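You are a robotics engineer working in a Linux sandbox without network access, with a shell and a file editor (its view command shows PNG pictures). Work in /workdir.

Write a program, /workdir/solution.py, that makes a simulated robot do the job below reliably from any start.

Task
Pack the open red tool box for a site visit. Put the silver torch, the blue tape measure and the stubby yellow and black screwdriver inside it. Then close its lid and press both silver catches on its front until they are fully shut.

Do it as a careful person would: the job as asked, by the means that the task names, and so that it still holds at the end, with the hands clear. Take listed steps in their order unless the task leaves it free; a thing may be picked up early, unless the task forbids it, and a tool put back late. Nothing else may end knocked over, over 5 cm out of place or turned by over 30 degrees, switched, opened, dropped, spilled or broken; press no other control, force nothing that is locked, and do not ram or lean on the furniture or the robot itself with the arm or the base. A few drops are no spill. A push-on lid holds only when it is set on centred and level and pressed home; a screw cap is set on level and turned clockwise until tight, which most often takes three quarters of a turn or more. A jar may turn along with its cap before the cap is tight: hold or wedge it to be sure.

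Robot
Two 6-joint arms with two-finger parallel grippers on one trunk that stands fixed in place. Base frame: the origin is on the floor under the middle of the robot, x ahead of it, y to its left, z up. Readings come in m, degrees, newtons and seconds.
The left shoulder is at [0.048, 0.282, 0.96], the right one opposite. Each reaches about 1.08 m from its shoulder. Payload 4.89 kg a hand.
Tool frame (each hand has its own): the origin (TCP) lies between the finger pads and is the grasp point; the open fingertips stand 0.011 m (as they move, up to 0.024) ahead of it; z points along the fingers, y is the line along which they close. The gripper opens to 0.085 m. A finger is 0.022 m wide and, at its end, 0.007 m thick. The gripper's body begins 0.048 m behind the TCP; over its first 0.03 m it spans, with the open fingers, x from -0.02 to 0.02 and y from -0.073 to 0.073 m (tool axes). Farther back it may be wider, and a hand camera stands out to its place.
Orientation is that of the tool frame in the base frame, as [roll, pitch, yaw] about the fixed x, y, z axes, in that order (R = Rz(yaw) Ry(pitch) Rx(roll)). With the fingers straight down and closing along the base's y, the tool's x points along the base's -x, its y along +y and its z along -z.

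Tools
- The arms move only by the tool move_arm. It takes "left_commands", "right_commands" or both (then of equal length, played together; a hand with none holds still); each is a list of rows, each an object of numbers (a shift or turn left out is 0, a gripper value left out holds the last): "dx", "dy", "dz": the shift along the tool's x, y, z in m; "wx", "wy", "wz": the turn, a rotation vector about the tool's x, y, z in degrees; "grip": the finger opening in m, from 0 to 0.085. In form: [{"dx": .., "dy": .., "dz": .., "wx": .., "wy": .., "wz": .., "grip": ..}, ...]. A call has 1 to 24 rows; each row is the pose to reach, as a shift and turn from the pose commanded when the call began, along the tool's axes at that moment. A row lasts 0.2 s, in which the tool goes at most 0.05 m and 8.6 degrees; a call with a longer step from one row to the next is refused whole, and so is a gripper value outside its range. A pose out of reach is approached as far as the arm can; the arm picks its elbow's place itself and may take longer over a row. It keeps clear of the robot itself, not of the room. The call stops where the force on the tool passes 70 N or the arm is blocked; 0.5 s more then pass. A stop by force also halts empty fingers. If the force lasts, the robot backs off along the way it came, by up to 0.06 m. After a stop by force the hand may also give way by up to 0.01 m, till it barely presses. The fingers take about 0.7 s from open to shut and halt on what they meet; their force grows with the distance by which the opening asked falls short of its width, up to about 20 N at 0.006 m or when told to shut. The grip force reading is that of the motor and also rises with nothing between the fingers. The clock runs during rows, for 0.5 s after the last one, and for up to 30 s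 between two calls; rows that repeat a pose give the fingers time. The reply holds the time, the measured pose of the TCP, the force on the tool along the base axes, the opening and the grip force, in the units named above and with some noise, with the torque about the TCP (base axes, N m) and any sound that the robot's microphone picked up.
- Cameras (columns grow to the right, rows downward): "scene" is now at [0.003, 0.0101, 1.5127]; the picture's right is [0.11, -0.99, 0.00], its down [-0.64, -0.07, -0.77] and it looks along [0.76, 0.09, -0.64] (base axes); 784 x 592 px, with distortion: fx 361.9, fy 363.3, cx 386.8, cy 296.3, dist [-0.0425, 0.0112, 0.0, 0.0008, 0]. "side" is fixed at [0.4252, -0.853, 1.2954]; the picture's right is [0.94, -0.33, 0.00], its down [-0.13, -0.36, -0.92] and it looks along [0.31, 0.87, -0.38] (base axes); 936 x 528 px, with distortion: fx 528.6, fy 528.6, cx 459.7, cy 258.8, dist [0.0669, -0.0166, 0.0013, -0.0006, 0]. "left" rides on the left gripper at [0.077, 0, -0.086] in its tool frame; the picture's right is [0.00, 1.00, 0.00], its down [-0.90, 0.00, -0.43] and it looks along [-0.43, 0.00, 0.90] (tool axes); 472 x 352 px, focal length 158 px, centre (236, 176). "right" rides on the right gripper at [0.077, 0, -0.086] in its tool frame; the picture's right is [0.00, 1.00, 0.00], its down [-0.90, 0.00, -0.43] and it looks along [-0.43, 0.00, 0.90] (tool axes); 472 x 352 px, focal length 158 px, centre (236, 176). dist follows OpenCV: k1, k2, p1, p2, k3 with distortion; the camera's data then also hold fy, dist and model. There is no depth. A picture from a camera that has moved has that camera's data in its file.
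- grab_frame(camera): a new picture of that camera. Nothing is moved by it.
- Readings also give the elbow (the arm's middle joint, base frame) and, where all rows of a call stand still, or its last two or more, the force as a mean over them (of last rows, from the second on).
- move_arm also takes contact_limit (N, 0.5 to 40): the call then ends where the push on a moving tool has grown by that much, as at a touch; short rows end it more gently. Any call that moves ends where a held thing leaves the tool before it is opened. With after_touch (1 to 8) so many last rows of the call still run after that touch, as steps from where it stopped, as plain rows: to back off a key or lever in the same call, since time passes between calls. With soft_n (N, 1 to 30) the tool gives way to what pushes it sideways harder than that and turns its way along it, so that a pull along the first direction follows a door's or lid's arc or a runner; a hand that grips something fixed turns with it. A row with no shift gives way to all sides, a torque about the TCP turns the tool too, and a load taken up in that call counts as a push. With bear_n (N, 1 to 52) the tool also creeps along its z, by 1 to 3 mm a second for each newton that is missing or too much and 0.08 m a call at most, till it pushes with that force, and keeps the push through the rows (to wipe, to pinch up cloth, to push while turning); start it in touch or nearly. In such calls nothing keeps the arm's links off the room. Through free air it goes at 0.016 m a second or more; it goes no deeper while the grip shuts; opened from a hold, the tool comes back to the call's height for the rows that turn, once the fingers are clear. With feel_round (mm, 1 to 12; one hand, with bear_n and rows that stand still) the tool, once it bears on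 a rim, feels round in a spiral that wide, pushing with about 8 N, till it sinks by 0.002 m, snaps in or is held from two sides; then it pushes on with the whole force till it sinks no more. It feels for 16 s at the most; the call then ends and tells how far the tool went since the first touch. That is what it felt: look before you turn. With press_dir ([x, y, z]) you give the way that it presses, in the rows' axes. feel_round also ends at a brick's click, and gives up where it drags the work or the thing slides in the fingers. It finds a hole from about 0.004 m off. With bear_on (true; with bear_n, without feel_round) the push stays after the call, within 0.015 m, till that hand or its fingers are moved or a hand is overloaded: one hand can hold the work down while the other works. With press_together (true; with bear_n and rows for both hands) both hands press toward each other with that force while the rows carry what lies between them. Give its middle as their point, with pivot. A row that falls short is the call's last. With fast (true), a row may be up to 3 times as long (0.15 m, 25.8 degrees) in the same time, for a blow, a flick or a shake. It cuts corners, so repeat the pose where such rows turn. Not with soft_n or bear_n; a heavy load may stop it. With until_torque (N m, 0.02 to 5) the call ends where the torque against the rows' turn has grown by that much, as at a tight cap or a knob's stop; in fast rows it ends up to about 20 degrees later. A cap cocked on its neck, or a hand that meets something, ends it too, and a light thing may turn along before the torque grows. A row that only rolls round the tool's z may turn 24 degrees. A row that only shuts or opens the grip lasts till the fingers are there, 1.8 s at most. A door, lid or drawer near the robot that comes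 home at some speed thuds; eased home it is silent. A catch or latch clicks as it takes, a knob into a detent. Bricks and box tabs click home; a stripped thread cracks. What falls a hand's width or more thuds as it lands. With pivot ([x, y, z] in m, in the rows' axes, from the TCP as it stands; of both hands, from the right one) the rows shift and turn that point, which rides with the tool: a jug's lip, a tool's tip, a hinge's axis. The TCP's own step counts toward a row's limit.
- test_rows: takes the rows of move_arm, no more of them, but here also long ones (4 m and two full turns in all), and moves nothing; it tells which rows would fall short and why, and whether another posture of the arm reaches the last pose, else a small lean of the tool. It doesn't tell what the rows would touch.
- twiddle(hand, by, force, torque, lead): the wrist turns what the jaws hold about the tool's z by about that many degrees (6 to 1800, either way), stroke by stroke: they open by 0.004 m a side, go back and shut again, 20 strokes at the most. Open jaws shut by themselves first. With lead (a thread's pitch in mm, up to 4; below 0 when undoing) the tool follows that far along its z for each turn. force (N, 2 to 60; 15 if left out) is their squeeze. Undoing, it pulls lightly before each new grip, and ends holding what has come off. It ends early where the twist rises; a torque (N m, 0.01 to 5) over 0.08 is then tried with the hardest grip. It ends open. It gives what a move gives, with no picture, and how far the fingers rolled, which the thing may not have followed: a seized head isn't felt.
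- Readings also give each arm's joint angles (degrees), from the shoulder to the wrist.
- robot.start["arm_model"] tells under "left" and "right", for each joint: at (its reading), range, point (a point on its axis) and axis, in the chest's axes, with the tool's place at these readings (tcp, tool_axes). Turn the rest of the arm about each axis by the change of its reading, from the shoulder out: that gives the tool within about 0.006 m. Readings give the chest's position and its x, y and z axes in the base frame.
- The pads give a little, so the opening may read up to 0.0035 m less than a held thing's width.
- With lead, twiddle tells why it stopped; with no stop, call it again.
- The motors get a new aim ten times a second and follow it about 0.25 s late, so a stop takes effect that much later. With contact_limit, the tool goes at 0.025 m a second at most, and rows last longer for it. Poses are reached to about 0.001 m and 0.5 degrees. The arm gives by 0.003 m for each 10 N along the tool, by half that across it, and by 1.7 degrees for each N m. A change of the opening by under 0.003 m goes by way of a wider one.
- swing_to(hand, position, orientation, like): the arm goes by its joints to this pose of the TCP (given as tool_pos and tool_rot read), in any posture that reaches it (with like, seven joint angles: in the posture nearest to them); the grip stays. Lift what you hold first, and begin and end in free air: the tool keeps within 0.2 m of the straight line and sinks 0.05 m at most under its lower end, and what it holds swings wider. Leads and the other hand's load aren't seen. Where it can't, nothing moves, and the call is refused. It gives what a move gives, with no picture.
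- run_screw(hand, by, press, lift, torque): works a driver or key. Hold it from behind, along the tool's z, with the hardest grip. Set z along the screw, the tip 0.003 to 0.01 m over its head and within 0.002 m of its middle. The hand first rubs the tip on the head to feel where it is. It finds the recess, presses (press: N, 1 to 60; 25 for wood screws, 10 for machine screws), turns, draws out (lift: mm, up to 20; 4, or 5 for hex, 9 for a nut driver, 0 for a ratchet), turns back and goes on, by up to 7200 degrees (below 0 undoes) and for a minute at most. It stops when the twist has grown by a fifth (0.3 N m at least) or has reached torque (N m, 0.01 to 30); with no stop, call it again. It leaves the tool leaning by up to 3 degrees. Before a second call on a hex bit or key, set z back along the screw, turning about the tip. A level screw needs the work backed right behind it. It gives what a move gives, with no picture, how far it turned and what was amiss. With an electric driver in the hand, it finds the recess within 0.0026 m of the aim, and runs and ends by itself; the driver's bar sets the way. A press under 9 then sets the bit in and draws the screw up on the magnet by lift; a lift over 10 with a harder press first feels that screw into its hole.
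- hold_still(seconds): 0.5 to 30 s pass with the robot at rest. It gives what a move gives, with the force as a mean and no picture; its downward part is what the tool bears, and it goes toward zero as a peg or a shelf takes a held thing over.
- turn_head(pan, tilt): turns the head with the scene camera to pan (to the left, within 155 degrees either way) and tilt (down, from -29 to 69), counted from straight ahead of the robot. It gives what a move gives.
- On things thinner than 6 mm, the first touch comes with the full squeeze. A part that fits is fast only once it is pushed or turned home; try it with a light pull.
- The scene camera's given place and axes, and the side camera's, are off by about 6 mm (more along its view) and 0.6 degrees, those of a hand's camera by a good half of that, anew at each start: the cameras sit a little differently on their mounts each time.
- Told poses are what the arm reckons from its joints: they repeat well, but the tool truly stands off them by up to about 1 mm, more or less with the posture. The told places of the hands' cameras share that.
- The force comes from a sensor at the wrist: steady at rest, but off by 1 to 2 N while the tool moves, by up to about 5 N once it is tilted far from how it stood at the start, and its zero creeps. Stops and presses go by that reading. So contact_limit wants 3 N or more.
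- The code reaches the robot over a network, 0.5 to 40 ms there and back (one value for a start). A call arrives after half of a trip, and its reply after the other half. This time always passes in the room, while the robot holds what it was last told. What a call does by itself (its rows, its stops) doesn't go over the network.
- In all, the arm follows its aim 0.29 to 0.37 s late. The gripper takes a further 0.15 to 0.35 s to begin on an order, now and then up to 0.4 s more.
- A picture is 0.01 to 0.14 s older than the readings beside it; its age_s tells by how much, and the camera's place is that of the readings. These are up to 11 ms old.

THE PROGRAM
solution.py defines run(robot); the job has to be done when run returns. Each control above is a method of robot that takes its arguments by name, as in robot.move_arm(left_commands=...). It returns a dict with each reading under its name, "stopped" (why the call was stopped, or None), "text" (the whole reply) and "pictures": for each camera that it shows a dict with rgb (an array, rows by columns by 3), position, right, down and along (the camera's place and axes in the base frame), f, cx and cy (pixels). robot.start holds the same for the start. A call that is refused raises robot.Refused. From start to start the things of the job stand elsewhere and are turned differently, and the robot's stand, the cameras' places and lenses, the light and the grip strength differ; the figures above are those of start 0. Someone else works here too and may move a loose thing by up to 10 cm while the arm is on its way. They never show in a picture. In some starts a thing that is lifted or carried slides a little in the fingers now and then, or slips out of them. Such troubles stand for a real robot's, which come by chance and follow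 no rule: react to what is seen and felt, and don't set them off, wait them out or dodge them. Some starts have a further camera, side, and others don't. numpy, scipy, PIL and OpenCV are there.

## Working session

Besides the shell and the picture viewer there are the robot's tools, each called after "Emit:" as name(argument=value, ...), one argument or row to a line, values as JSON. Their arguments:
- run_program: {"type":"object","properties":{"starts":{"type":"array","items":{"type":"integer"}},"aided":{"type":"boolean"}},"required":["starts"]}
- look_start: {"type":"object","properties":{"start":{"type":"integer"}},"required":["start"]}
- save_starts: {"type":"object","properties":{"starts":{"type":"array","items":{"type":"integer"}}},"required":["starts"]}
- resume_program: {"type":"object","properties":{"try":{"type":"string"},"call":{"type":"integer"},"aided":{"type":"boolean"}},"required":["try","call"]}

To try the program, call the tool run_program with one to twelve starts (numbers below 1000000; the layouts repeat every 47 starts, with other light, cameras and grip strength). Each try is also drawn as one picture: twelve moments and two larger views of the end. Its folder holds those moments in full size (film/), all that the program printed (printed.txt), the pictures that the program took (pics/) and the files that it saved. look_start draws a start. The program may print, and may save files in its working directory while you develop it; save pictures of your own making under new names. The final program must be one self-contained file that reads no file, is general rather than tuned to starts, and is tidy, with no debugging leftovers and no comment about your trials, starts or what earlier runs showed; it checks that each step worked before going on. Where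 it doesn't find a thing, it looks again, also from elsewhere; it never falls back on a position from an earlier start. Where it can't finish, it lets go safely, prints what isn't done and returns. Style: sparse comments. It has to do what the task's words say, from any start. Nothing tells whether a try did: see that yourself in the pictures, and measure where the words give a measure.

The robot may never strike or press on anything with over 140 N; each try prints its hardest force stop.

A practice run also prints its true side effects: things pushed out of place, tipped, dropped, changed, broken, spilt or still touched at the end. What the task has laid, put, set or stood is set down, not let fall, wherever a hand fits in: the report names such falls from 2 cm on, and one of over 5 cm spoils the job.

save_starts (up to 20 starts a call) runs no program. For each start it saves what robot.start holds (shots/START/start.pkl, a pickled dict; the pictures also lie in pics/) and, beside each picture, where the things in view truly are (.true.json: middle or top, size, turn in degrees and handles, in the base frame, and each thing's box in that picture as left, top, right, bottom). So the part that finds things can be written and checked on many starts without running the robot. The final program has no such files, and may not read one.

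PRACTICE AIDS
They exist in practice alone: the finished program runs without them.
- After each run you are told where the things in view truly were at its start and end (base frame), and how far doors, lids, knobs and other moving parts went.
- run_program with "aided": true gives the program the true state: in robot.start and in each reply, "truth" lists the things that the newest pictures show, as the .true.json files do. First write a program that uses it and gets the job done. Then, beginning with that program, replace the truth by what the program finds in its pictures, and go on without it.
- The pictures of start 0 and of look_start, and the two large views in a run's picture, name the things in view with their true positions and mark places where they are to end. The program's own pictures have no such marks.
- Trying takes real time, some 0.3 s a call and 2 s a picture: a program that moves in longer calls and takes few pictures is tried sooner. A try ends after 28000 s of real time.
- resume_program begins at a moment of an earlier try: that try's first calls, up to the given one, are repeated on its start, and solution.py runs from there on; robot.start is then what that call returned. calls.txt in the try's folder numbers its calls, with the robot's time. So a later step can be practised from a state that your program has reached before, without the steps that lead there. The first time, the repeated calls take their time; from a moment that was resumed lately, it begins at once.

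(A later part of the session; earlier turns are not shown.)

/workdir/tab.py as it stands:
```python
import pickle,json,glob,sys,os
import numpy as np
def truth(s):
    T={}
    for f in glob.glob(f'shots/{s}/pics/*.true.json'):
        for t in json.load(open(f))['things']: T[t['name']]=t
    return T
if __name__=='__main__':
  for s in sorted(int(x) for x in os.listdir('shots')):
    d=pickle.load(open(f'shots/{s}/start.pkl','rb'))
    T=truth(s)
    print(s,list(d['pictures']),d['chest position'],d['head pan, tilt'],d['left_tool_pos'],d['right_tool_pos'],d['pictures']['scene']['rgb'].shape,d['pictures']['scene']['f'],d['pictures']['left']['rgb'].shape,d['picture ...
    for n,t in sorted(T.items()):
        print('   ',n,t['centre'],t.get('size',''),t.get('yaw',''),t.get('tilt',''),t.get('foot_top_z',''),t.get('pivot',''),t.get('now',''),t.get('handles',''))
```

```bash
cd /workdir && python3 - <<'E'
from tab import *
for s in range(34):
    T=truth(s)
    def g(n): 
        t=T.get(n); 
        return f"{t['centre'][0]:.2f},{t['centre'][1]:+.2f},{t['yaw']:+4.0f},{t['foot_top_z']}" if t else None
    print(s,'box',g('tool box'),'| torch',g('torch'),'| tape',g('tape measure'),'| sd',g('stubby screwdriver'), len(T))
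import cv2
for k in range(0,34,6):
    ims=[]
    for s in range(k,min(k+6,34)):
        im=cv2.imread(f'shots/{s}/pics/000_scene.png'); cv2.putText(im,str(s),(10,40),0,1.2,(0,255,0),2); ims.append(im)
    while len(ims)<6: ims.append(ims[0]*0)
    os.makedirs('v',exist_ok=True)
    cv2.imwrite(f'v/m{k}.jpg',np.vstack([np.hstack(ims[:2]),np.hstack(ims[2:4]),np.hstack(ims[4:])]),[1,93])
E
```

```text
0 box 0.80,+0.00, -90,[0.71, 0.845] | torch 0.79,-0.33,+135,[0.71, 0.754] | tape 0.65,-0.28, -44,[0.71, 0.777] | sd 0.83,+0.49, -60,[0.71, 0.743] 7
1 box 0.71,-0.00,+174,[0.71, 0.845] | torch 0.70,-0.28,-143,[0.71, 0.754] | tape 0.59,-0.32, +94,[0.71, 0.777] | sd 0.73,+0.55,+117,[0.71, 0.743] 7
2 box 0.80,+0.10, -90,[0.71, 0.845] | torch 0.70,-0.20,-149,[0.71, 0.754] | tape 0.64,-0.45,+147,[0.71, 0.777] | sd 0.62,+0.37, -88,[0.71, 0.743] 7
3 box 0.80,+0.05, -90,[0.71, 0.845] | torch 0.67,-0.24,-139,[0.71, 0.754] | tape 0.68,-0.46, +58,[0.71, 0.777] | sd 0.69,+0.50,  -9,[0.71, 0.743] 7
4 box 0.77,+0.04,-101,[0.71, 0.845] | torch 0.84,-0.43,-110,[0.71, 0.754] | tape 0.70,-0.28, -21,[0.71, 0.777] | sd 0.82,+0.48, +63,[0.71, 0.743] 7
5 box 0.85,+0.10, -90,[0.71, 0.845] | torch 0.80,-0.26,-176,[0.71, 0.754] | tape 0.84,-0.34, +99,[0.71, 0.777] | sd 0.77,+0.49,-133,[0.71, 0.743] 7
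6 box 0.70,+0.18, -87,[0.71, 0.845] | torch 0.81,-0.16, +79,[0.71, 0.754] | tape 0.80,-0.30,-150,[0.71, 0.777] | sd 0.77,+0.52,-134,[0.71, 0.743] 7
7 box 0.77,+0.12, +86,[0.71, 0.845] | torch 0.71,-0.24, -23,[0.71, 0.754] | tape 0.81,-0.45, -18,[0.71, 0.777] | sd 0.65,+0.60, +17,[0.71, 0.743] 7
8 box 0.76,+0.11,-153,[0.71, 0.845] | torch 0.65,-0.21, -62,[0.71, 0.754] | tape 0.82,-0.43, -97,[0.71, 0.777] | sd 0.69,+0.48,  +7,[0.71, 0.743] 7
9 box 0.75,+0.05,+176,[0.71, 0.845] | torch 0.70,-0.17,-157,[0.71, 0.754] | tape 0.78,-0.41,-171,[0.71, 0.777] | sd 0.71,+0.65, +62,[0.71, 0.743] 7
10 box 0.72,+0.02, +97,[0.71, 0.845] | torch 0.80,-0.43, +83,[0.71, 0.754] | tape 0.67,-0.51, +26,[0.71, 0.777] | sd 0.76,+0.60,-172,[0.71, 0.743] 7
11 box 0.81,-0.00,  -9,[0.71, 0.845] | torch 0.83,-0.26,  -5,[0.71, 0.754] | tape 0.88,-0.45, -92,[0.71, 0.777] | sd 0.85,+0.40,-132,[0.71, 0.743] 7
12 box 0.81,+0.03,+171,[0.71, 0.845] | torch 0.70,-0.28, +58,[0.71, 0.754] | tape 0.80,-0.42, +65,[0.71, 0.777] | sd 0.83,+0.36, +79,[0.71, 0.743] 7
13 box 0.77,+0.05,  +2,[0.71, 0.845] | torch 0.77,-0.25,+113,[0.71, 0.754] | tape 0.75,-0.56,+122,[0.71, 0.777] | sd 0.80,+0.28,-168,[0.71, 0.743] 7
14 box 0.78,+0.08, -10,[0.71, 0.845] | torch 0.74,-0.40, -66,[0.71, 0.754] | tape 0.64,-0.49, -92,[0.71, 0.777] | sd 0.74,+0.42,-139,[0.71, 0.743] 7
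15 box 0.71,+0.23, +85,[0.71, 0.845] | torch 0.66,-0.34,+174,[0.71, 0.754] | tape 0.72,-0.42,+122,[0.71, 0.777] | sd 0.79,+0.65,+115,[0.71, 0.743] 7
16 box 0.81,+0.11, -86,[0.71, 0.845] | torch 0.88,-0.36, -80,[0.71, 0.754] | tape 0.84,-0.21,+157,[0.71, 0.777] | sd 0.88,+0.56, +61,[0.71, 0.743] 7
17 box 0.76,+0.07, +16,[0.71, 0.845] | torch 0.66,-0.27, +85,[0.71, 0.754] | tape 0.81,-0.29, +32,[0.71, 0.777] | sd 0.68,+0.46, -34,[0.71, 0.743] 7
18 box 0.73,+0.02, +95,[0.71, 0.845] | torch 0.63,-0.35, +95,[0.71, 0.754] | tape 0.65,-0.53,+133,[0.71, 0.777] | sd 0.66,+0.39, +66,[0.71, 0.743] 7
19 box 0.75,+0.00, -90,[0.71, 0.845] | torch 0.77,-0.49, +72,[0.71, 0.754] | tape 0.64,-0.44, +87,[0.71, 0.777] | sd 0.76,+0.40, +56,[0.71, 0.743] 7
20 box 0.80,+0.05, -90,[0.71, 0.845] | torch 0.77,-0.36, +52,[0.71, 0.754] | tape 0.65,-0.22, +64,[0.71, 0.777] | sd 0.79,+0.60, +91,[0.71, 0.743] 7
21 box 0.69,+0.04, -85,[0.71, 0.845] | torch 0.67,-0.28,-103,[0.71, 0.754] | tape 0.82,-0.34, +57,[0.71, 0.777] | sd 0.77,+0.37,+119,[0.71, 0.743] 7
22 box 0.71,+0.08, +16,[0.71, 0.845] | torch 0.66,-0.24,+169,[0.71, 0.754] | tape 0.60,-0.47,+125,[0.71, 0.777] | sd 0.77,+0.35,+127,[0.71, 0.743] 7
23 box 0.71,-0.02,+171,[0.71, 0.845] | torch 0.76,-0.45,-102,[0.71, 0.754] | tape 0.59,-0.56,-158,[0.71, 0.777] | sd 0.60,+0.41,-109,[0.71, 0.743] 7
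24 box 0.77,+0.10, +90,[0.71, 0.845] | torch 0.77,-0.19,-175,[0.71, 0.754] | tape 0.67,-0.29,-171,[0.71, 0.777] | sd 0.65,+0.45, +13,[0.71, 0.743] 7
25 box 0.69,+0.02, +94,[0.71, 0.845] | torch 0.76,-0.29,-154,[0.71, 0.754] | tape 0.82,-0.47,  +0,[0.71, 0.777] | sd 0.85,+0.40, -76,[0.71, 0.743] 7
26 box 0.77,+0.08, +90,[0.71, 0.845] | torch 0.81,-0.25,+171,[0.71, 0.754] | tape 0.88,-0.43,+118,[0.71, 0.777] | sd 0.85,+0.52, -56,[0.71, 0.743] 7
27 box 0.80,+0.06,-177,[0.71, 0.845] | torch 0.74,-0.28,+178,[0.71, 0.754] | tape 0.85,-0.20, -31,[0.71, 0.777] | sd 0.86,+0.34, +70,[0.71, 0.743] 7
28 box 0.67,+0.14, +88,[0.71, 0.845] | torch 0.63,-0.36,+160,[0.71, 0.754] | tape 0.77,-0.32,+155,[0.71, 0.777] | sd 0.72,+0.64,+103,[0.71, 0.743] 7
29 box 0.82,+0.11, +11,[0.71, 0.845] | torch 0.75,-0.22,-155,[0.71, 0.754] | tape 0.87,-0.43,  +3,[0.71, 0.777] | sd 0.73,+0.44,+141,[0.71, 0.743] 7
30 box 0.73,+0.08,-104,[0.71, 0.845] | torch 0.69,-0.29, +68,[0.71, 0.754] | tape 0.80,-0.33,-176,[0.71, 0.777] | sd 0.71,+0.53, +99,[0.71, 0.743] 7
31 box 0.76,+0.03,+179,[0.71, 0.845] | torch 0.77,-0.35, -41,[0.71, 0.754] | tape 0.66,-0.22, -98,[0.71, 0.777] | sd 0.78,+0.19, -19,[0.71, 0.743] 7
32 box 0.75,-0.04, -83,[0.71, 0.845] | torch 0.82,-0.32,-163,[0.71, 0.754] | tape 0.81,-0.43, +38,[0.71, 0.777] | sd 0.87,+0.45, +31,[0.71, 0.743] 7
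33 box 0.74,-0.04, -88,[0.71, 0.845] | torch 0.79,-0.38, +94,[0.71, 0.754] | tape 0.64,-0.38, +97,[0.71, 0.777] | sd 0.78,+0.52, -71,[0.71, 0.743] 7
```

View /workdir/v/m0.jpg

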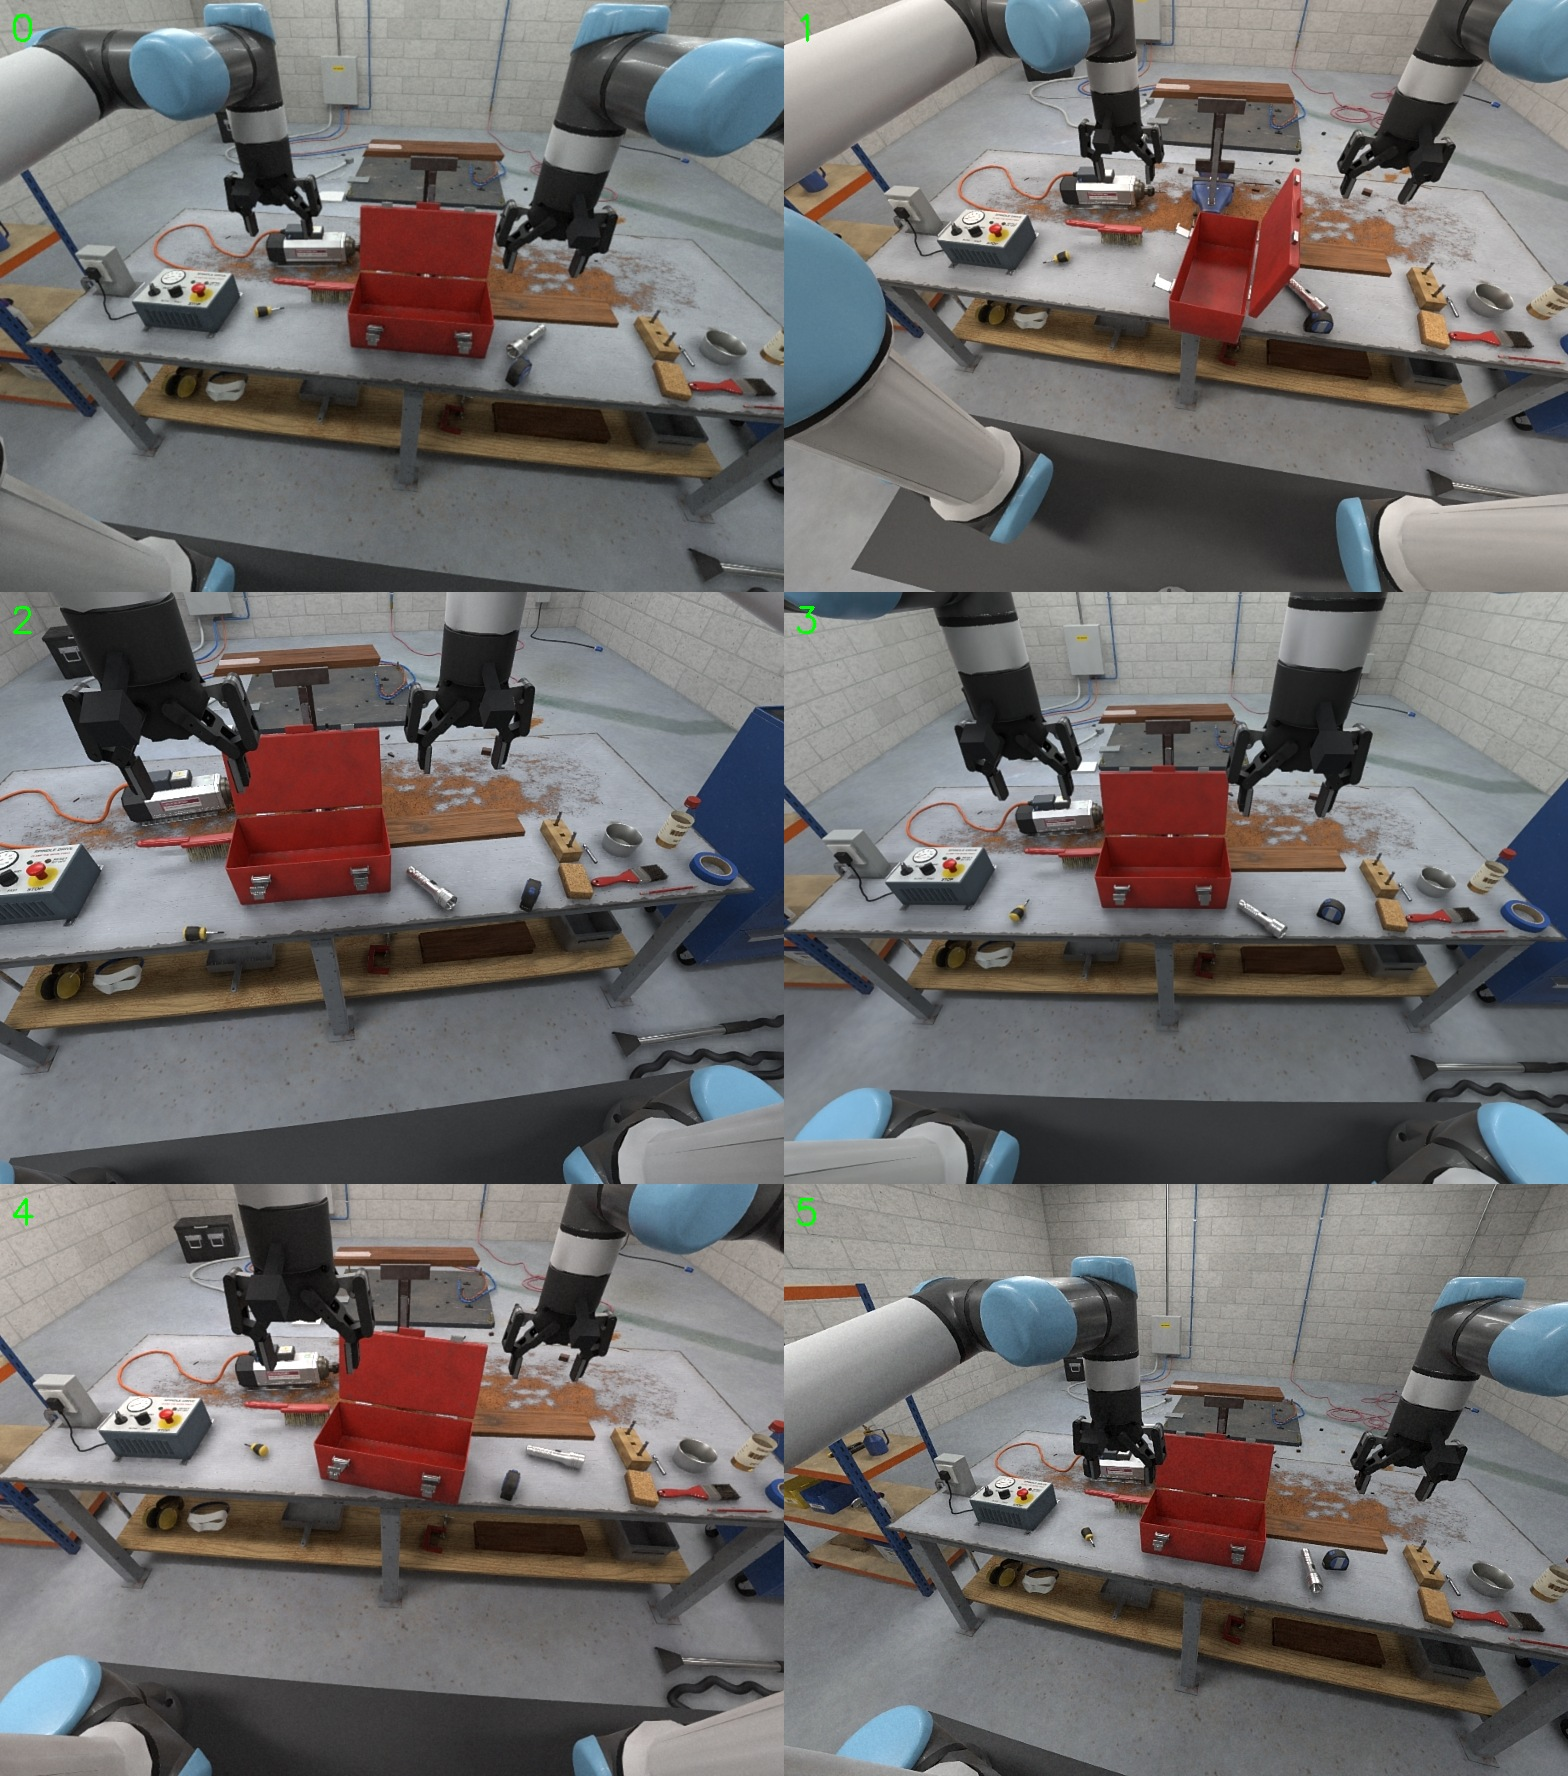

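View /workdir/v/m6.jpg

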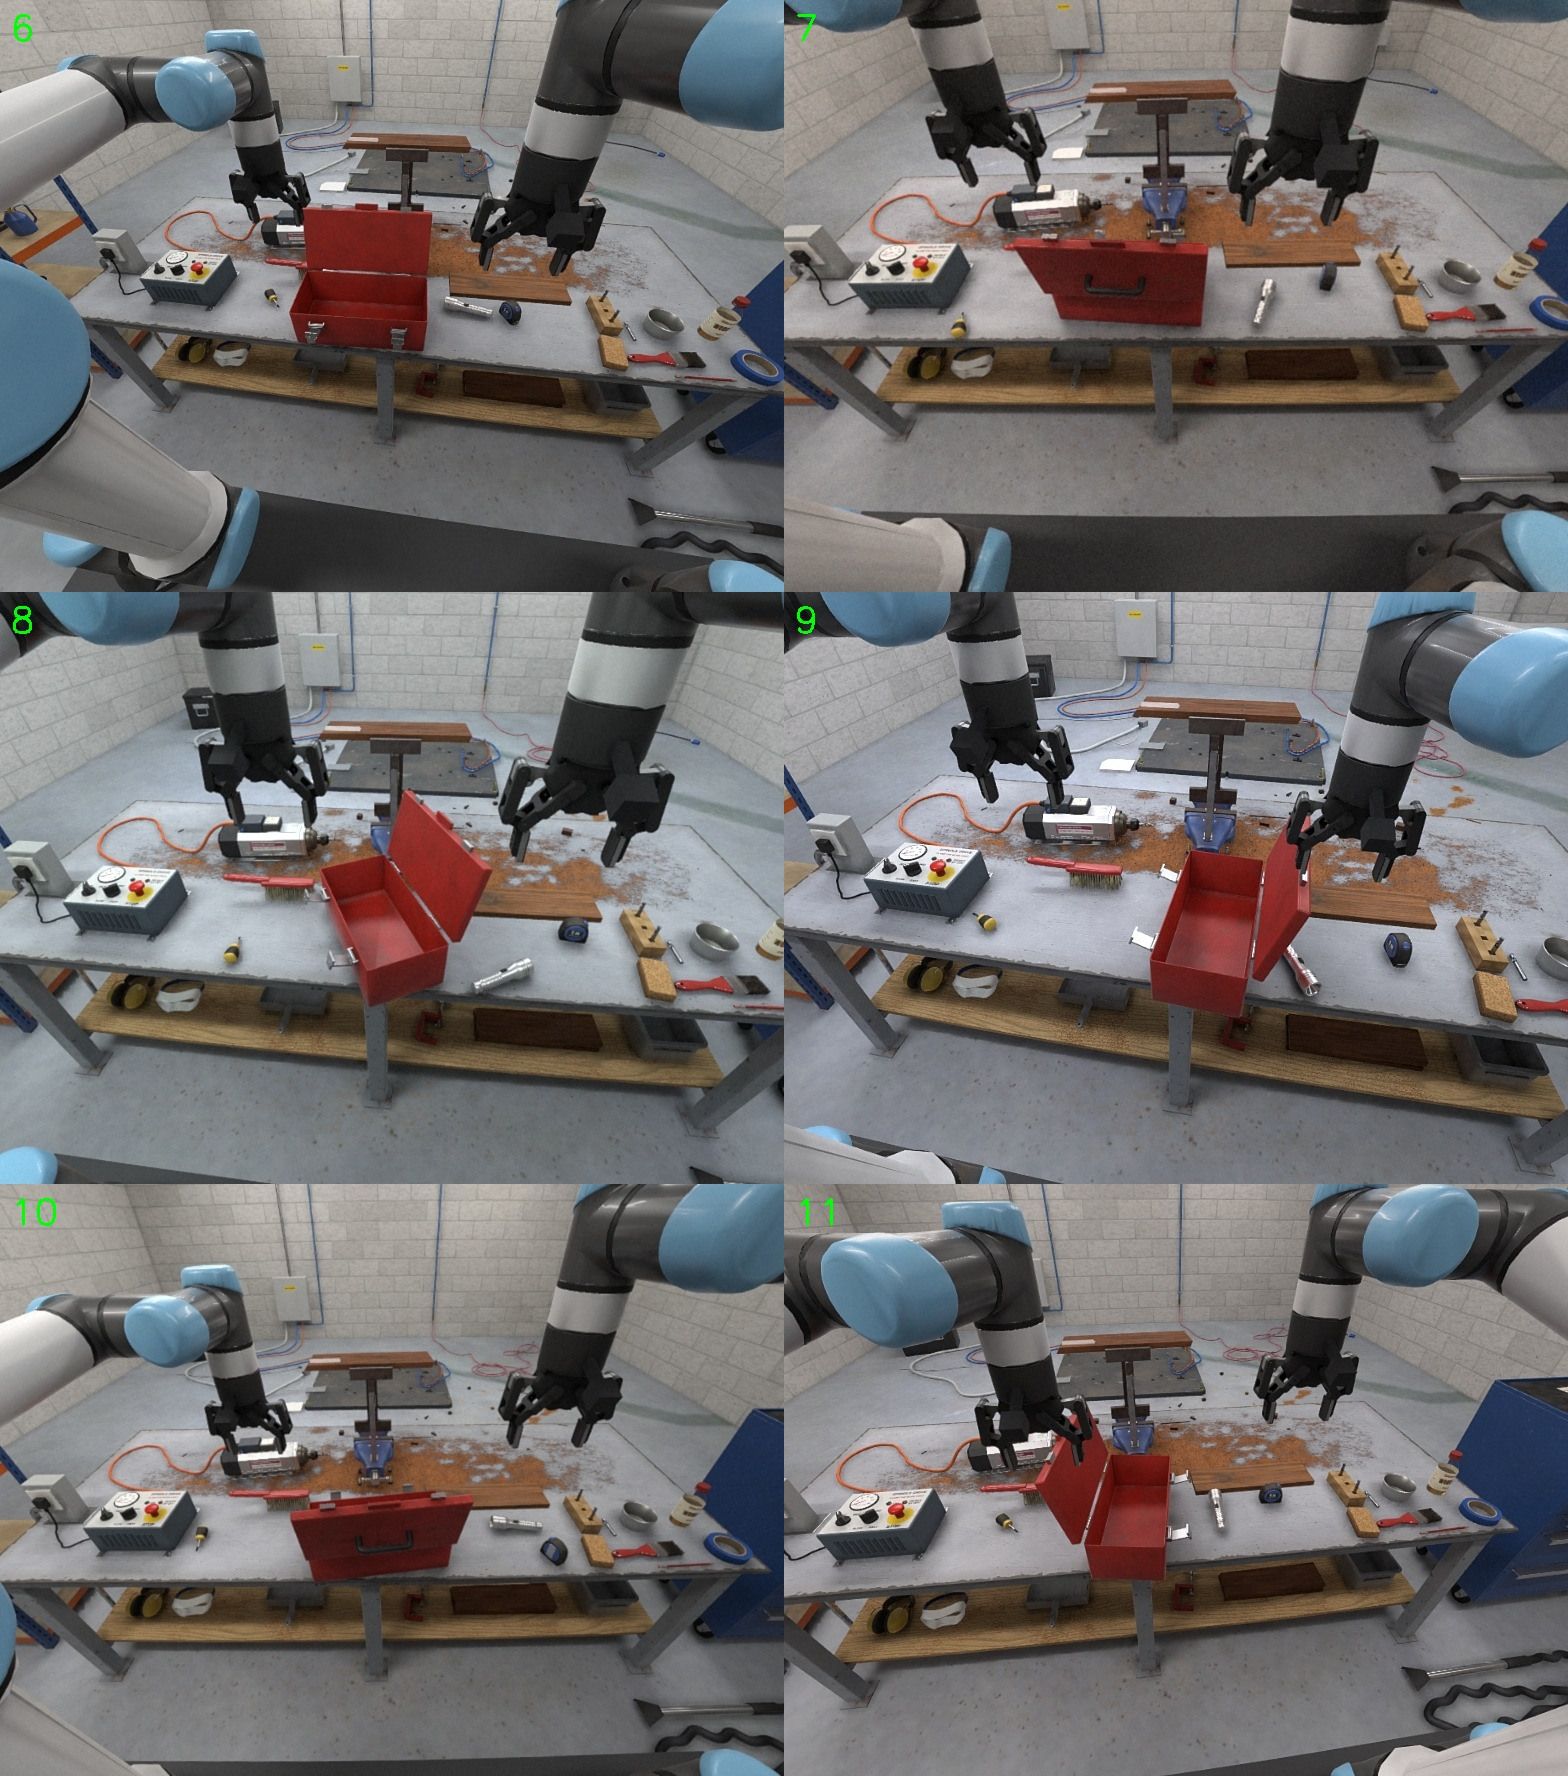

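```bash
cd /workdir && python3 - <<'E'
from tab import *
import cv2
ims=[]
for s in range(34):
    th=json.load(open(f'shots/{s}/pics/000_side.true.json'))['things']
    c=json.load(open(f'shots/{s}/pics/000_side.json'))
    b=np.array([t['box'] for t in th if 'box' in t['name']])
    l,t,r,bt=b[:,0].min(),b[:,1].min(),b[:,2].max(),b[:,3].max()
    print(s,c['position'],c['f'],r-l,bt-t)
    im=cv2.imread(f'shots/{s}/pics/000_side.png')
    cx,cy=(l+r)/2,(t+bt)/2; h=max(r-l,bt-t)/2+15
    M=np.array([[250/h,0,250-cx*250/h],[0,250/h,250-cy*250/h]])
    o=cv2.warpAffine(im,M,(500,500),flags=cv2.INTER_CUBIC); cv2.putText(o,str(s),(10,30),0,1,(0,255,0),2)
    ims.append((h,o))
sel=[o for h,o in sorted(ims,key=lambda a:-a[0])[:9]]
cv2.imwrite('v/a.jpg',np.vstack([np.hstack(sel[i:i+3]) for i in (0,3,6)]),[1,93])
E
```

```text
0 [0.4252, -0.853, 1.2954] 528.6 254 256
1 [1.2823, -0.5574, 1.336] 508.1 269 267
2 [0.1248, 0.6733, 1.3927] 488.5 275 260
3 [0.3796, 0.9706, 1.204] 477.4 226 211
4 [0.198, -0.9464, 1.1768] 648.0 253 249
5 [0.2912, 0.8559, 1.3926] 485.0 239 233
6 [0.4829, 0.0266, 1.9945] 680.0 271 261
7 [1.2266, -0.75, 1.3795] 470.4 211 220
8 [-0.0007, 0.7195, 1.2706] 531.4 236 224
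9 [1.4134, -0.509, 1.4212] 544.1 252 261
10 [1.2798, -0.7775, 1.3362] 481.7 216 226
11 [1.7247, -0.7987, 1.4275] 709.4 258 265
12 [-0.3185, 1.2424, 1.4497] 709.4 194 188
13 [1.9006, -0.549, 1.3081] 709.4 262 254
14 [-0.2721, -0.9525, 1.2432] 709.4 227 203
15 [1.5107, -0.9407, 1.4275] 709.4 229 224
16 [0.2389, -0.8341, 1.3753] 620.3 253 252
17 [-0.1189, -0.8625, 1.3926] 709.4 251 250
18 [1.4961, 0.8863, 1.4637] 709.4 269 275
19 [-0.2418, -0.9861, 1.5557] 709.4 222 223
20 [0.0554, 0.9443, 1.2367] 587.7 237 220
21 [0.2821, 0.8782, 1.3539] 545.8 258 264
22 [1.7639, -0.7259, 1.2061] 709.4 257 231
23 [2.0627, 0.9043, 1.4377] 709.4 189 190
24 [0.9141, -0.2794, 2.1884] 680.5 240 274
25 [1.58, -0.9604, 1.3163] 709.4 249 237
26 [1.0257, -0.917, 1.2745] 461.2 187 203
27 [2.191, 0.6623, 1.3634] 709.4 199 206
28 [1.7166, -0.6234, 1.3935] 709.4 243 235
29 [-0.2612, -0.9133, 1.2396] 709.4 225 205
30 [0.2178, -0.7136, 1.4023] 538.3 237 254
31 [0.1318, 0.6401, 1.1441] 584.9 317 300
32 [0.3161, -0.9217, 1.275] 561.4 267 261
33 [0.1717, -0.8661, 1.2184] 571.7 269 256
```

View /workdir/v/a.jpg

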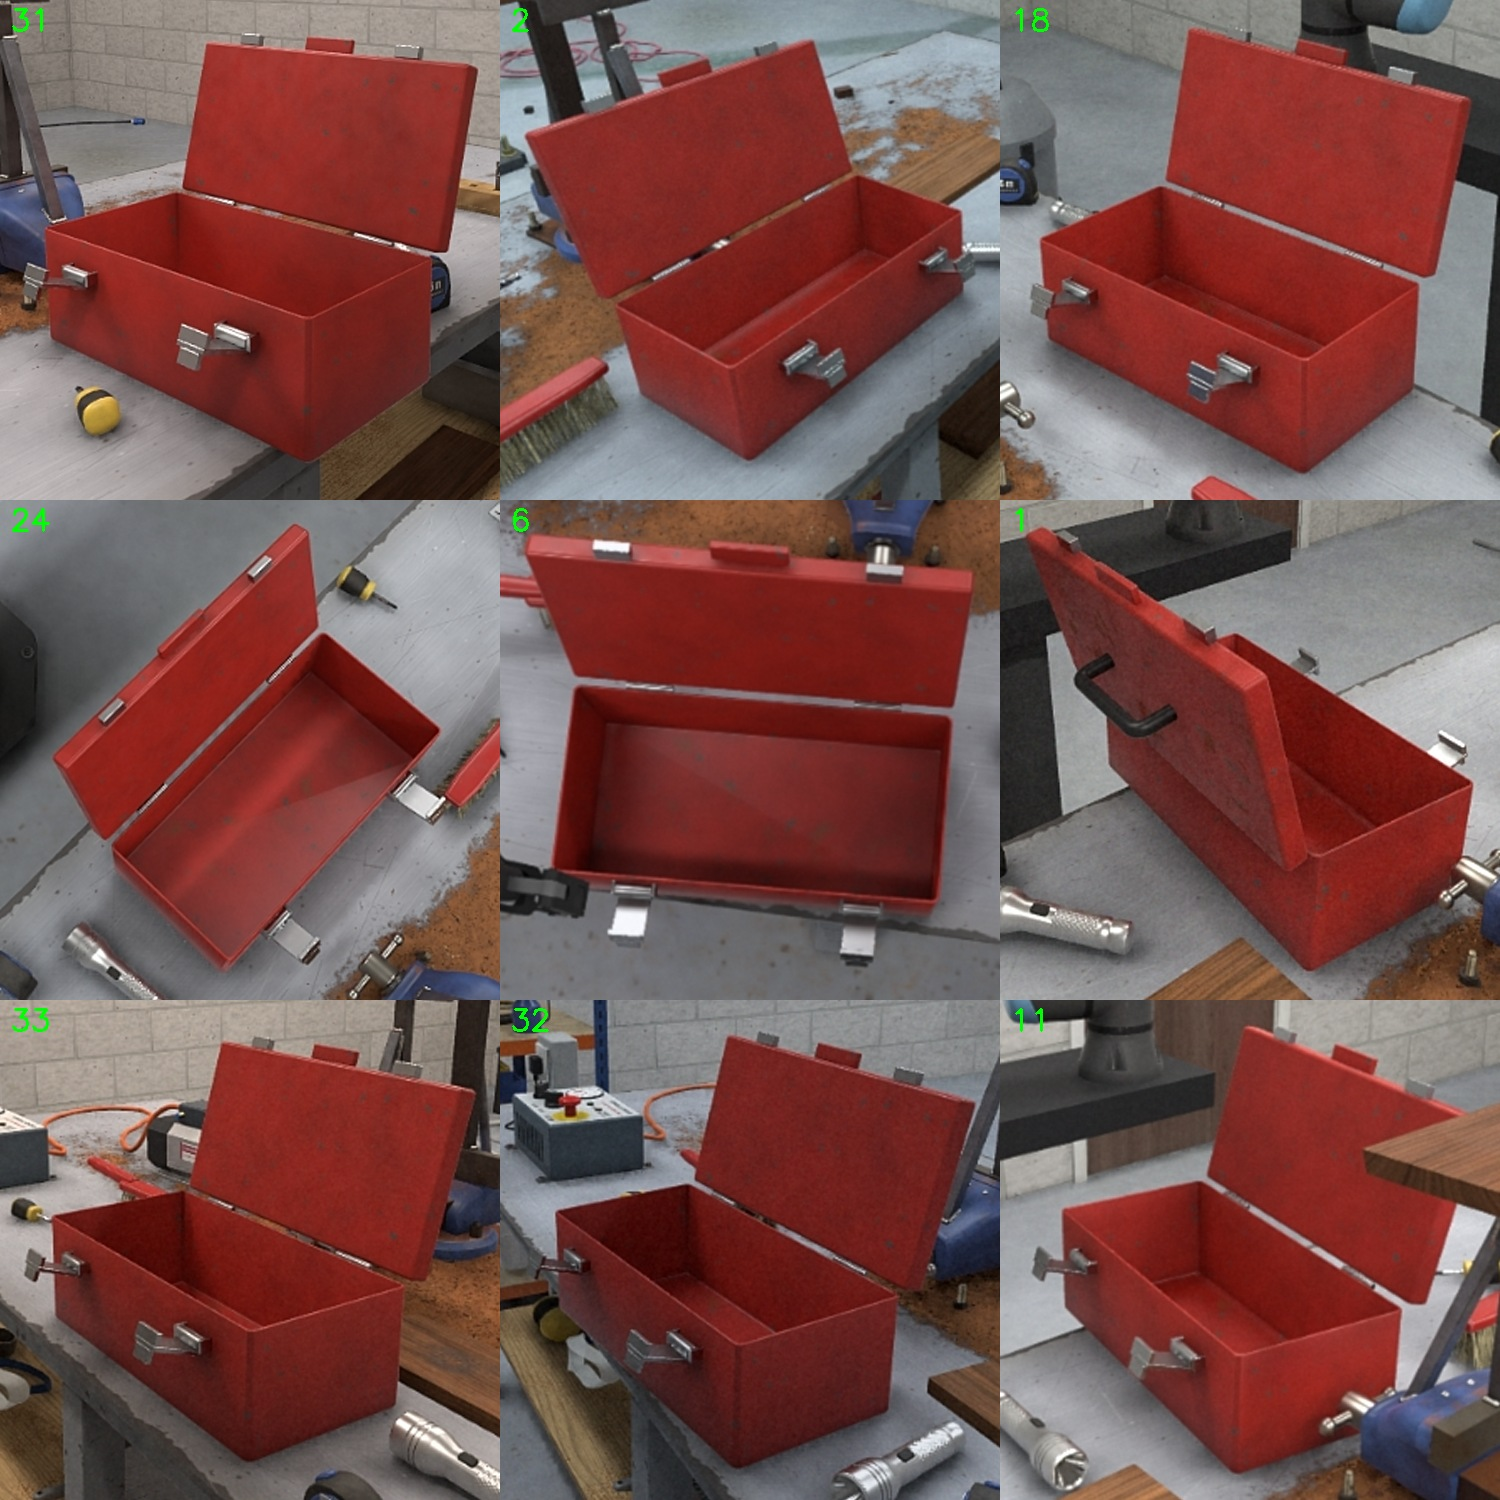

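```bash
mkdir -p /workdir/src && cd /workdir && cat > src/base0.py <<'E'
import math, pickle
import cv2
import numpy as np
from scipy.spatial.transform import Rotation as Rot

UP = np.array([0., 0., 1.])
def unit(v):
    v = np.asarray(v, float); return v / np.linalg.norm(v)
def frame(z, y):
    z = unit(z); y = np.asarray(y, float); y = unit(y - z * (y @ z))
    return np.column_stack([np.cross(y, z), y, z])
def turn(axis, deg):
    return Rot.from_rotvec(unit(axis) * math.radians(deg)).as_matrix()
CAM = np.array([0.077, 0, -0.086])
def look_pose(eye, at, right):
    Rc = frame(np.array(at) - np.array(eye), right)
    R = Rc @ turn([0, 1, 0], 25.5)
    return np.array(eye) - R @ CAM, R

class Bot:
    def __init__(s, robot):
        s.r = robot; s.last = robot.start; s.cmd = {}
        for h in ('left', 'right'): s.cmd[h] = s.pose(h)
        s.log = []
    def pose(s, h):
        return np.array(s.last[h + '_tool_pos']), Rot.from_euler('xyz', s.last[h + '_tool_rot'], degrees=True).as_matrix()
    def path(s, h, poses, grip=None, step=0.04, ang=7.0, hold=0, v=True, **kw):
        p0, R0 = s.cmd[h]; out = []
        for p, R in poses:
            p = np.array(p, float)
            w = Rot.from_matrix(R0.T @ R).as_rotvec()
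            n = max(1, math.ceil(np.linalg.norm(p - p0) / step), math.ceil(math.degrees(np.linalg.norm(w)) / ang))
            out += [(p0 + (p - p0) * i / n, R0 @ Rot.from_rotvec(w * i / n).as_matrix()) for i in range(1, n + 1)]
            p0, R0 = p, R
        out += [out[-1]] * hold
        for k in range(0, len(out), 24):
            p0, R0 = s.cmd[h]; rows = []
            for p, R in out[k:k + 24]:
                row = dict(zip(('dx', 'dy', 'dz', 'wx', 'wy', 'wz'), map(float, [*(R0.T @ (p - p0)), *Rot.from_matrix(R0.T @ R).as_rotvec(degrees=True)])))
                if grip is not None: row['grip'] = grip
                rows.append(row)
            s.last = s.r.move_arm(**{h + '_commands': rows}, **kw)
            pm, Rm = s.pose(h)
            if v: print(h, 't', s.last['clock'], 'p', pm, 'err', np.round((pm - p) * 1e3, 1), np.round(Rot.from_matrix(R.T @ Rm).as_rotvec(degrees=True), 2), 'F', s.last[h + '_ft_force'], 'gap', s.last[h + '_finger_gap'], s.last[h + '_grasp_force'], s.last['stopped'], [(k_, v_) for k_, v_ in s.last.items() if 'sound' in k_ or 'hear' in k_])
            s.cmd[h] = (p, R)
            if s.last['stopped']:
                s.cmd[h] = (pm, Rm); return False
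        return True
    def go(s, h, p, R=None, **kw):
        return s.path(h, [(p, s.cmd[h][1] if R is None else R)], **kw)
    def grip(s, h, g):
        return s.go(h, *s.cmd[h], grip=g)
    def pic(s, c, tag=''):
        r = s.r.grab_frame(camera=c)
        T = {t['name']: t for t in r.get('truth', [])}
        print('pic', c, tag, {n: t['now'] for n, t in T.items() if 'now' in t}, T.get('tool box', {}).get('centre'))
        return r
E
cat > src/e1.py <<'E'
def run(robot):
    b = Bot(robot)
    D = frame([0,0,-1],[0,1,0])
    b.go('right',[0.55,-0.3,1.05],D)
    print(b.last.keys(), list(b.last['pictures'])); print(b.last['text'])
    r=b.pic('right'); print(r.keys(), r['text'])
    # close-ups of things
    b.go('right',[0.70,-0.30,0.92],D); b.pic('right')
    b.go('right',[0.79,-0.33,0.84],turn(UP,-45)@D); b.pic('right')
    b.go('right',[0.653,-0.279,0.85],turn(UP,-44)@D); b.pic('right')
    # catch from the side
    b.go('right',[0.6,-0.3,0.95],D)
    b.go('right',*look_pose([0.63,-0.27,0.93],[0.67,-0.12,0.81],[-1,0,0])); b.pic('right')
    b.go('right',[0.6,-0.12,0.95],D)
    b.go('right',[0.66,-0.12,0.87],D); b.pic('right'); b.pic('side')
    b.go('right',[0.66,-0.12,0.87],turn(UP,90)@D,grip=0.02); b.pic('right'); b.pic('side')
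    b.go('right',[0.66,-0.12,0.87],turn(UP,0)@D,grip=0.0); b.pic('right'); b.pic('side')
    b.go('right',[0.66,-0.12,0.87],turn(UP,-90)@D,grip=0.0); b.pic('right'); b.pic('side')
    b.go('right',[0.60,-0.12,0.9],D,grip=0.085)
    b.go('right',[0.61,-0.12,0.86],turn([0,1,0],-45)@D); b.pic('right')
    # lid tab
    b.go('right',[0.7,-0.05,1.12],turn([0,1,0],-45)@D)
    b.go('right',[0.93,0,1.09],turn([0,1,0],-50)@D); b.pic('right'); b.pic('side')
    print(b.last['text'])
    b.go('right',[0.93,-0.12,1.09],turn([0,1,0],-50)@D); b.pic('right')
    b.go('right',[0.96,-0.2,1.1],turn(UP,45)@turn([0,1,0],-50)@D); b.pic('right')
    print(robot.test_rows(right_commands=[{'dz':0.1},{'dz':0.3}]))
E
cat src/base0.py src/e1.py > solution.py
```

```text
(no output)
```

Emit:
run_program(
  starts=[0],
  aided=true,
)

```text
start 0: the program ran to its end; ended at 41 s after 36 calls; force stops 0; side effects: none; picture: runs/003_start0/film.png
truly, at the start (base frame, m): torch middle [0.788, -0.33, 0.732], turned 135.0 degrees; tool box middle [0.803, 0.0, 0.777], turned -90.0 degrees; tape measure middle [0.653, -0.279, 0.743], turned -44.0 degrees; stubby screwdriver middle [0.828, 0.489, 0.726], turned -60.0 degrees; tool box lid middle [0.954, 0.0, 0.942], turned to 105.0 degrees (shut 0.0, open 105.0); left tool box catch middle [0.667, 0.12, 0.812], turned to 70.0 degrees (shut 0.0, open 70.0); right tool box catch middle [0.667, -0.12, 0.812], turned to 70.0 degrees (shut 0.0, open 70.0)
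truly, at the end (base frame, m): torch middle [0.788, -0.33, 0.732], turned 135.0 degrees; tool box middle [0.803, 0.0, 0.777], turned -90.0 degrees; tape measure middle [0.653, -0.279, 0.743], turned -44.0 degrees; stubby screwdriver middle [0.828, 0.489, 0.726], turned -60.0 degrees; tool box lid middle [0.954, 0.0, 0.942], turned to 105.0 degrees (shut 0.0, open 105.0); left tool box catch middle [0.667, 0.12, 0.812], turned to 70.0 degrees (shut 0.0, open 70.0); right tool box catch middle [0.667, -0.12, 0.812], turned to 70.0 degrees (shut 0.0, open 70.0); taped wooden board middle [1.217, 0.0, 1.134], turned -88.0 degrees; vice handle middle [1.003, -0.015, 0.772], turned to -0.7 degrees (shut 0.0, open -360.0); sliding vice jaw middle [1.158, -0.009, 0.815], slid to 0.0 (shut -0.078, open 0.032); masking tape strip middle [1.194, 0.151, 1.144], turned -88.0 degrees; plain wooden board middle [0.95, -0.42, 0.72], turned -89.0 degrees
truly, parts that move: tool box lid turns from 0 (shut) to 105 (open) degrees: 105 at the start, 105 to 105 on the way, 105 at the end; left tool box catch turns from 0 (shut) to 70 (open) degrees: 70 at the start, 70 to 70 on the way, 70 at the end; right tool box catch turns from 0 (shut) to 70 (open) degrees: 70 at the start, 70 to 70 on the way, 70 at the end; vice handle turns from 0 (shut) to -360 (open) degrees: -0.7 at the start, -0.7 to -0.7 on the way, -0.7 at the end; sliding vice jaw slides from -78 (shut) to 32 (open) mm: 0 at the start, 0 to 0 on the way, 0 at the end
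3, 0.0, 0.777]
{'stopped': None, 'text': 'right hand would fall short: row 2 (row 2: joint 3 at its end (1 is at the shoulder); short by 0.106 m and 0.0 degrees; no clear posture reaches the last pose from here)', 'right hand would fall short': 'row 2 (row 2: joint 3 at its end (1 is at the shoulder); short by 0.106 m and 0.0 degrees; no clear posture reaches the last pose from here)', 'truth': [{'name': 'torch', 'centre': [0.788, -0.33, 0.732], 'size': [0.167, 0.044, 0.044], 'yaw': 135.0, 'tilt': 0, 'foot_top_z': [0.71, 0.754], 'handles': [[0.805, -0.346, 0.728]]}, {'name': 'tool box', 'centre': [0.803, 0.0, 0.777], 'size': [0.4, 0.214, 0.135], 'yaw': -90.0, 'tilt': 0, 'foot_top_z': [0.71, 0.845]}, {'name': 'tape measure', 'centre': [0.653, -0.279, 0.743], 'size': [0.072, 0.032, 0.067], 'yaw': -44.0, 'tilt': 1, 'foot_top_z': [0.71, 0.777]}, {'name': 'stubby screwdriver', 'centre': [0.828, 0.489, 0.726], 'size': [0.095, 0.036, 0.033], 'yaw': -60.0, 'tilt': 0, 'foot_top_z': [0.71, 0.743], 'handles': [[0.815, 0.511, 0.726]]}, {'name': 'tool box lid', 'centre': [0.954, 0.0, 0.942], 'handles': [[0.984, 0.0, 1.047]], 'moves': 'turns', 'axis': [0.0, 1.0, 0.0], 'pivot': [0.913, 0.0, 0.845], 'now': 105.0, 'shut_open': [0.0, 105.0]}, {'name': 'left tool box catch', 'centre': [0.667, 0.12, 0.812], 'handles': [[0.647, 0.12, 0.809]], 'moves': 'turns', 'axis': [0.0, -1.0, 0.0], 'pivot': [0.701, 0.12, 0.81], 'now': 70.0, 'shut_open': [0.0, 70.0]}, {'name': 'right tool box catch', 'centre': [0.667, -0.12, 0.812], 'handles': [[0.647, -0.12, 0.809]], 'moves': 'turns', 'axis': [0.0, -1.0, 0.0], 'pivot': [0.701, -0.12, 0.81], 'now': 70.0, 'shut_open': [0.0, 70.0]}, {'name': 'taped wooden board', 'centre': [1.217, 0.0, 1.134], 'size': [0.448, 0.123, 0.02], 'yaw': -88.0, 'tilt': 0, 'foot_top_z':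 [1.124, 1.144]}, {'name': 'vice handle', 'centre': [1.003, -0.015, 0.772], 'handles': [[0.998, -0.051, 0.772]], 'moves': 'turns', 'axis': [1.0, 0.04, 0.0], 'pivot': [1.006, -0.015, 0.772], 'now': -0.7, 'shut_open': [0.0, -360.0]}, {'name': 'sliding vice jaw', 'centre': [1.158, -0.009, 0.815], 'moves': 'slides', 'axis': [-1.0, -0.04, 0.0], 'now': 0.0, 'shut_open': [-0.078, 0.032]}, {'name': 'masking tape strip', 'centre': [1.194, 0.151, 1.144], 'size': [0.11, 0.045, 0.0], 'yaw': -88.0, 'tilt': 0, 'foot_top_z': [1.144, 1.145]}, {'name': 'plain wooden board', 'centre': [0.95, -0.42, 0.72], 'size': [0.43, 0.123, 0.02], 'yaw': -89.0, 'tilt': 0, 'foot_top_z': [0.71, 0.73]}], 'pictures': {}}
```

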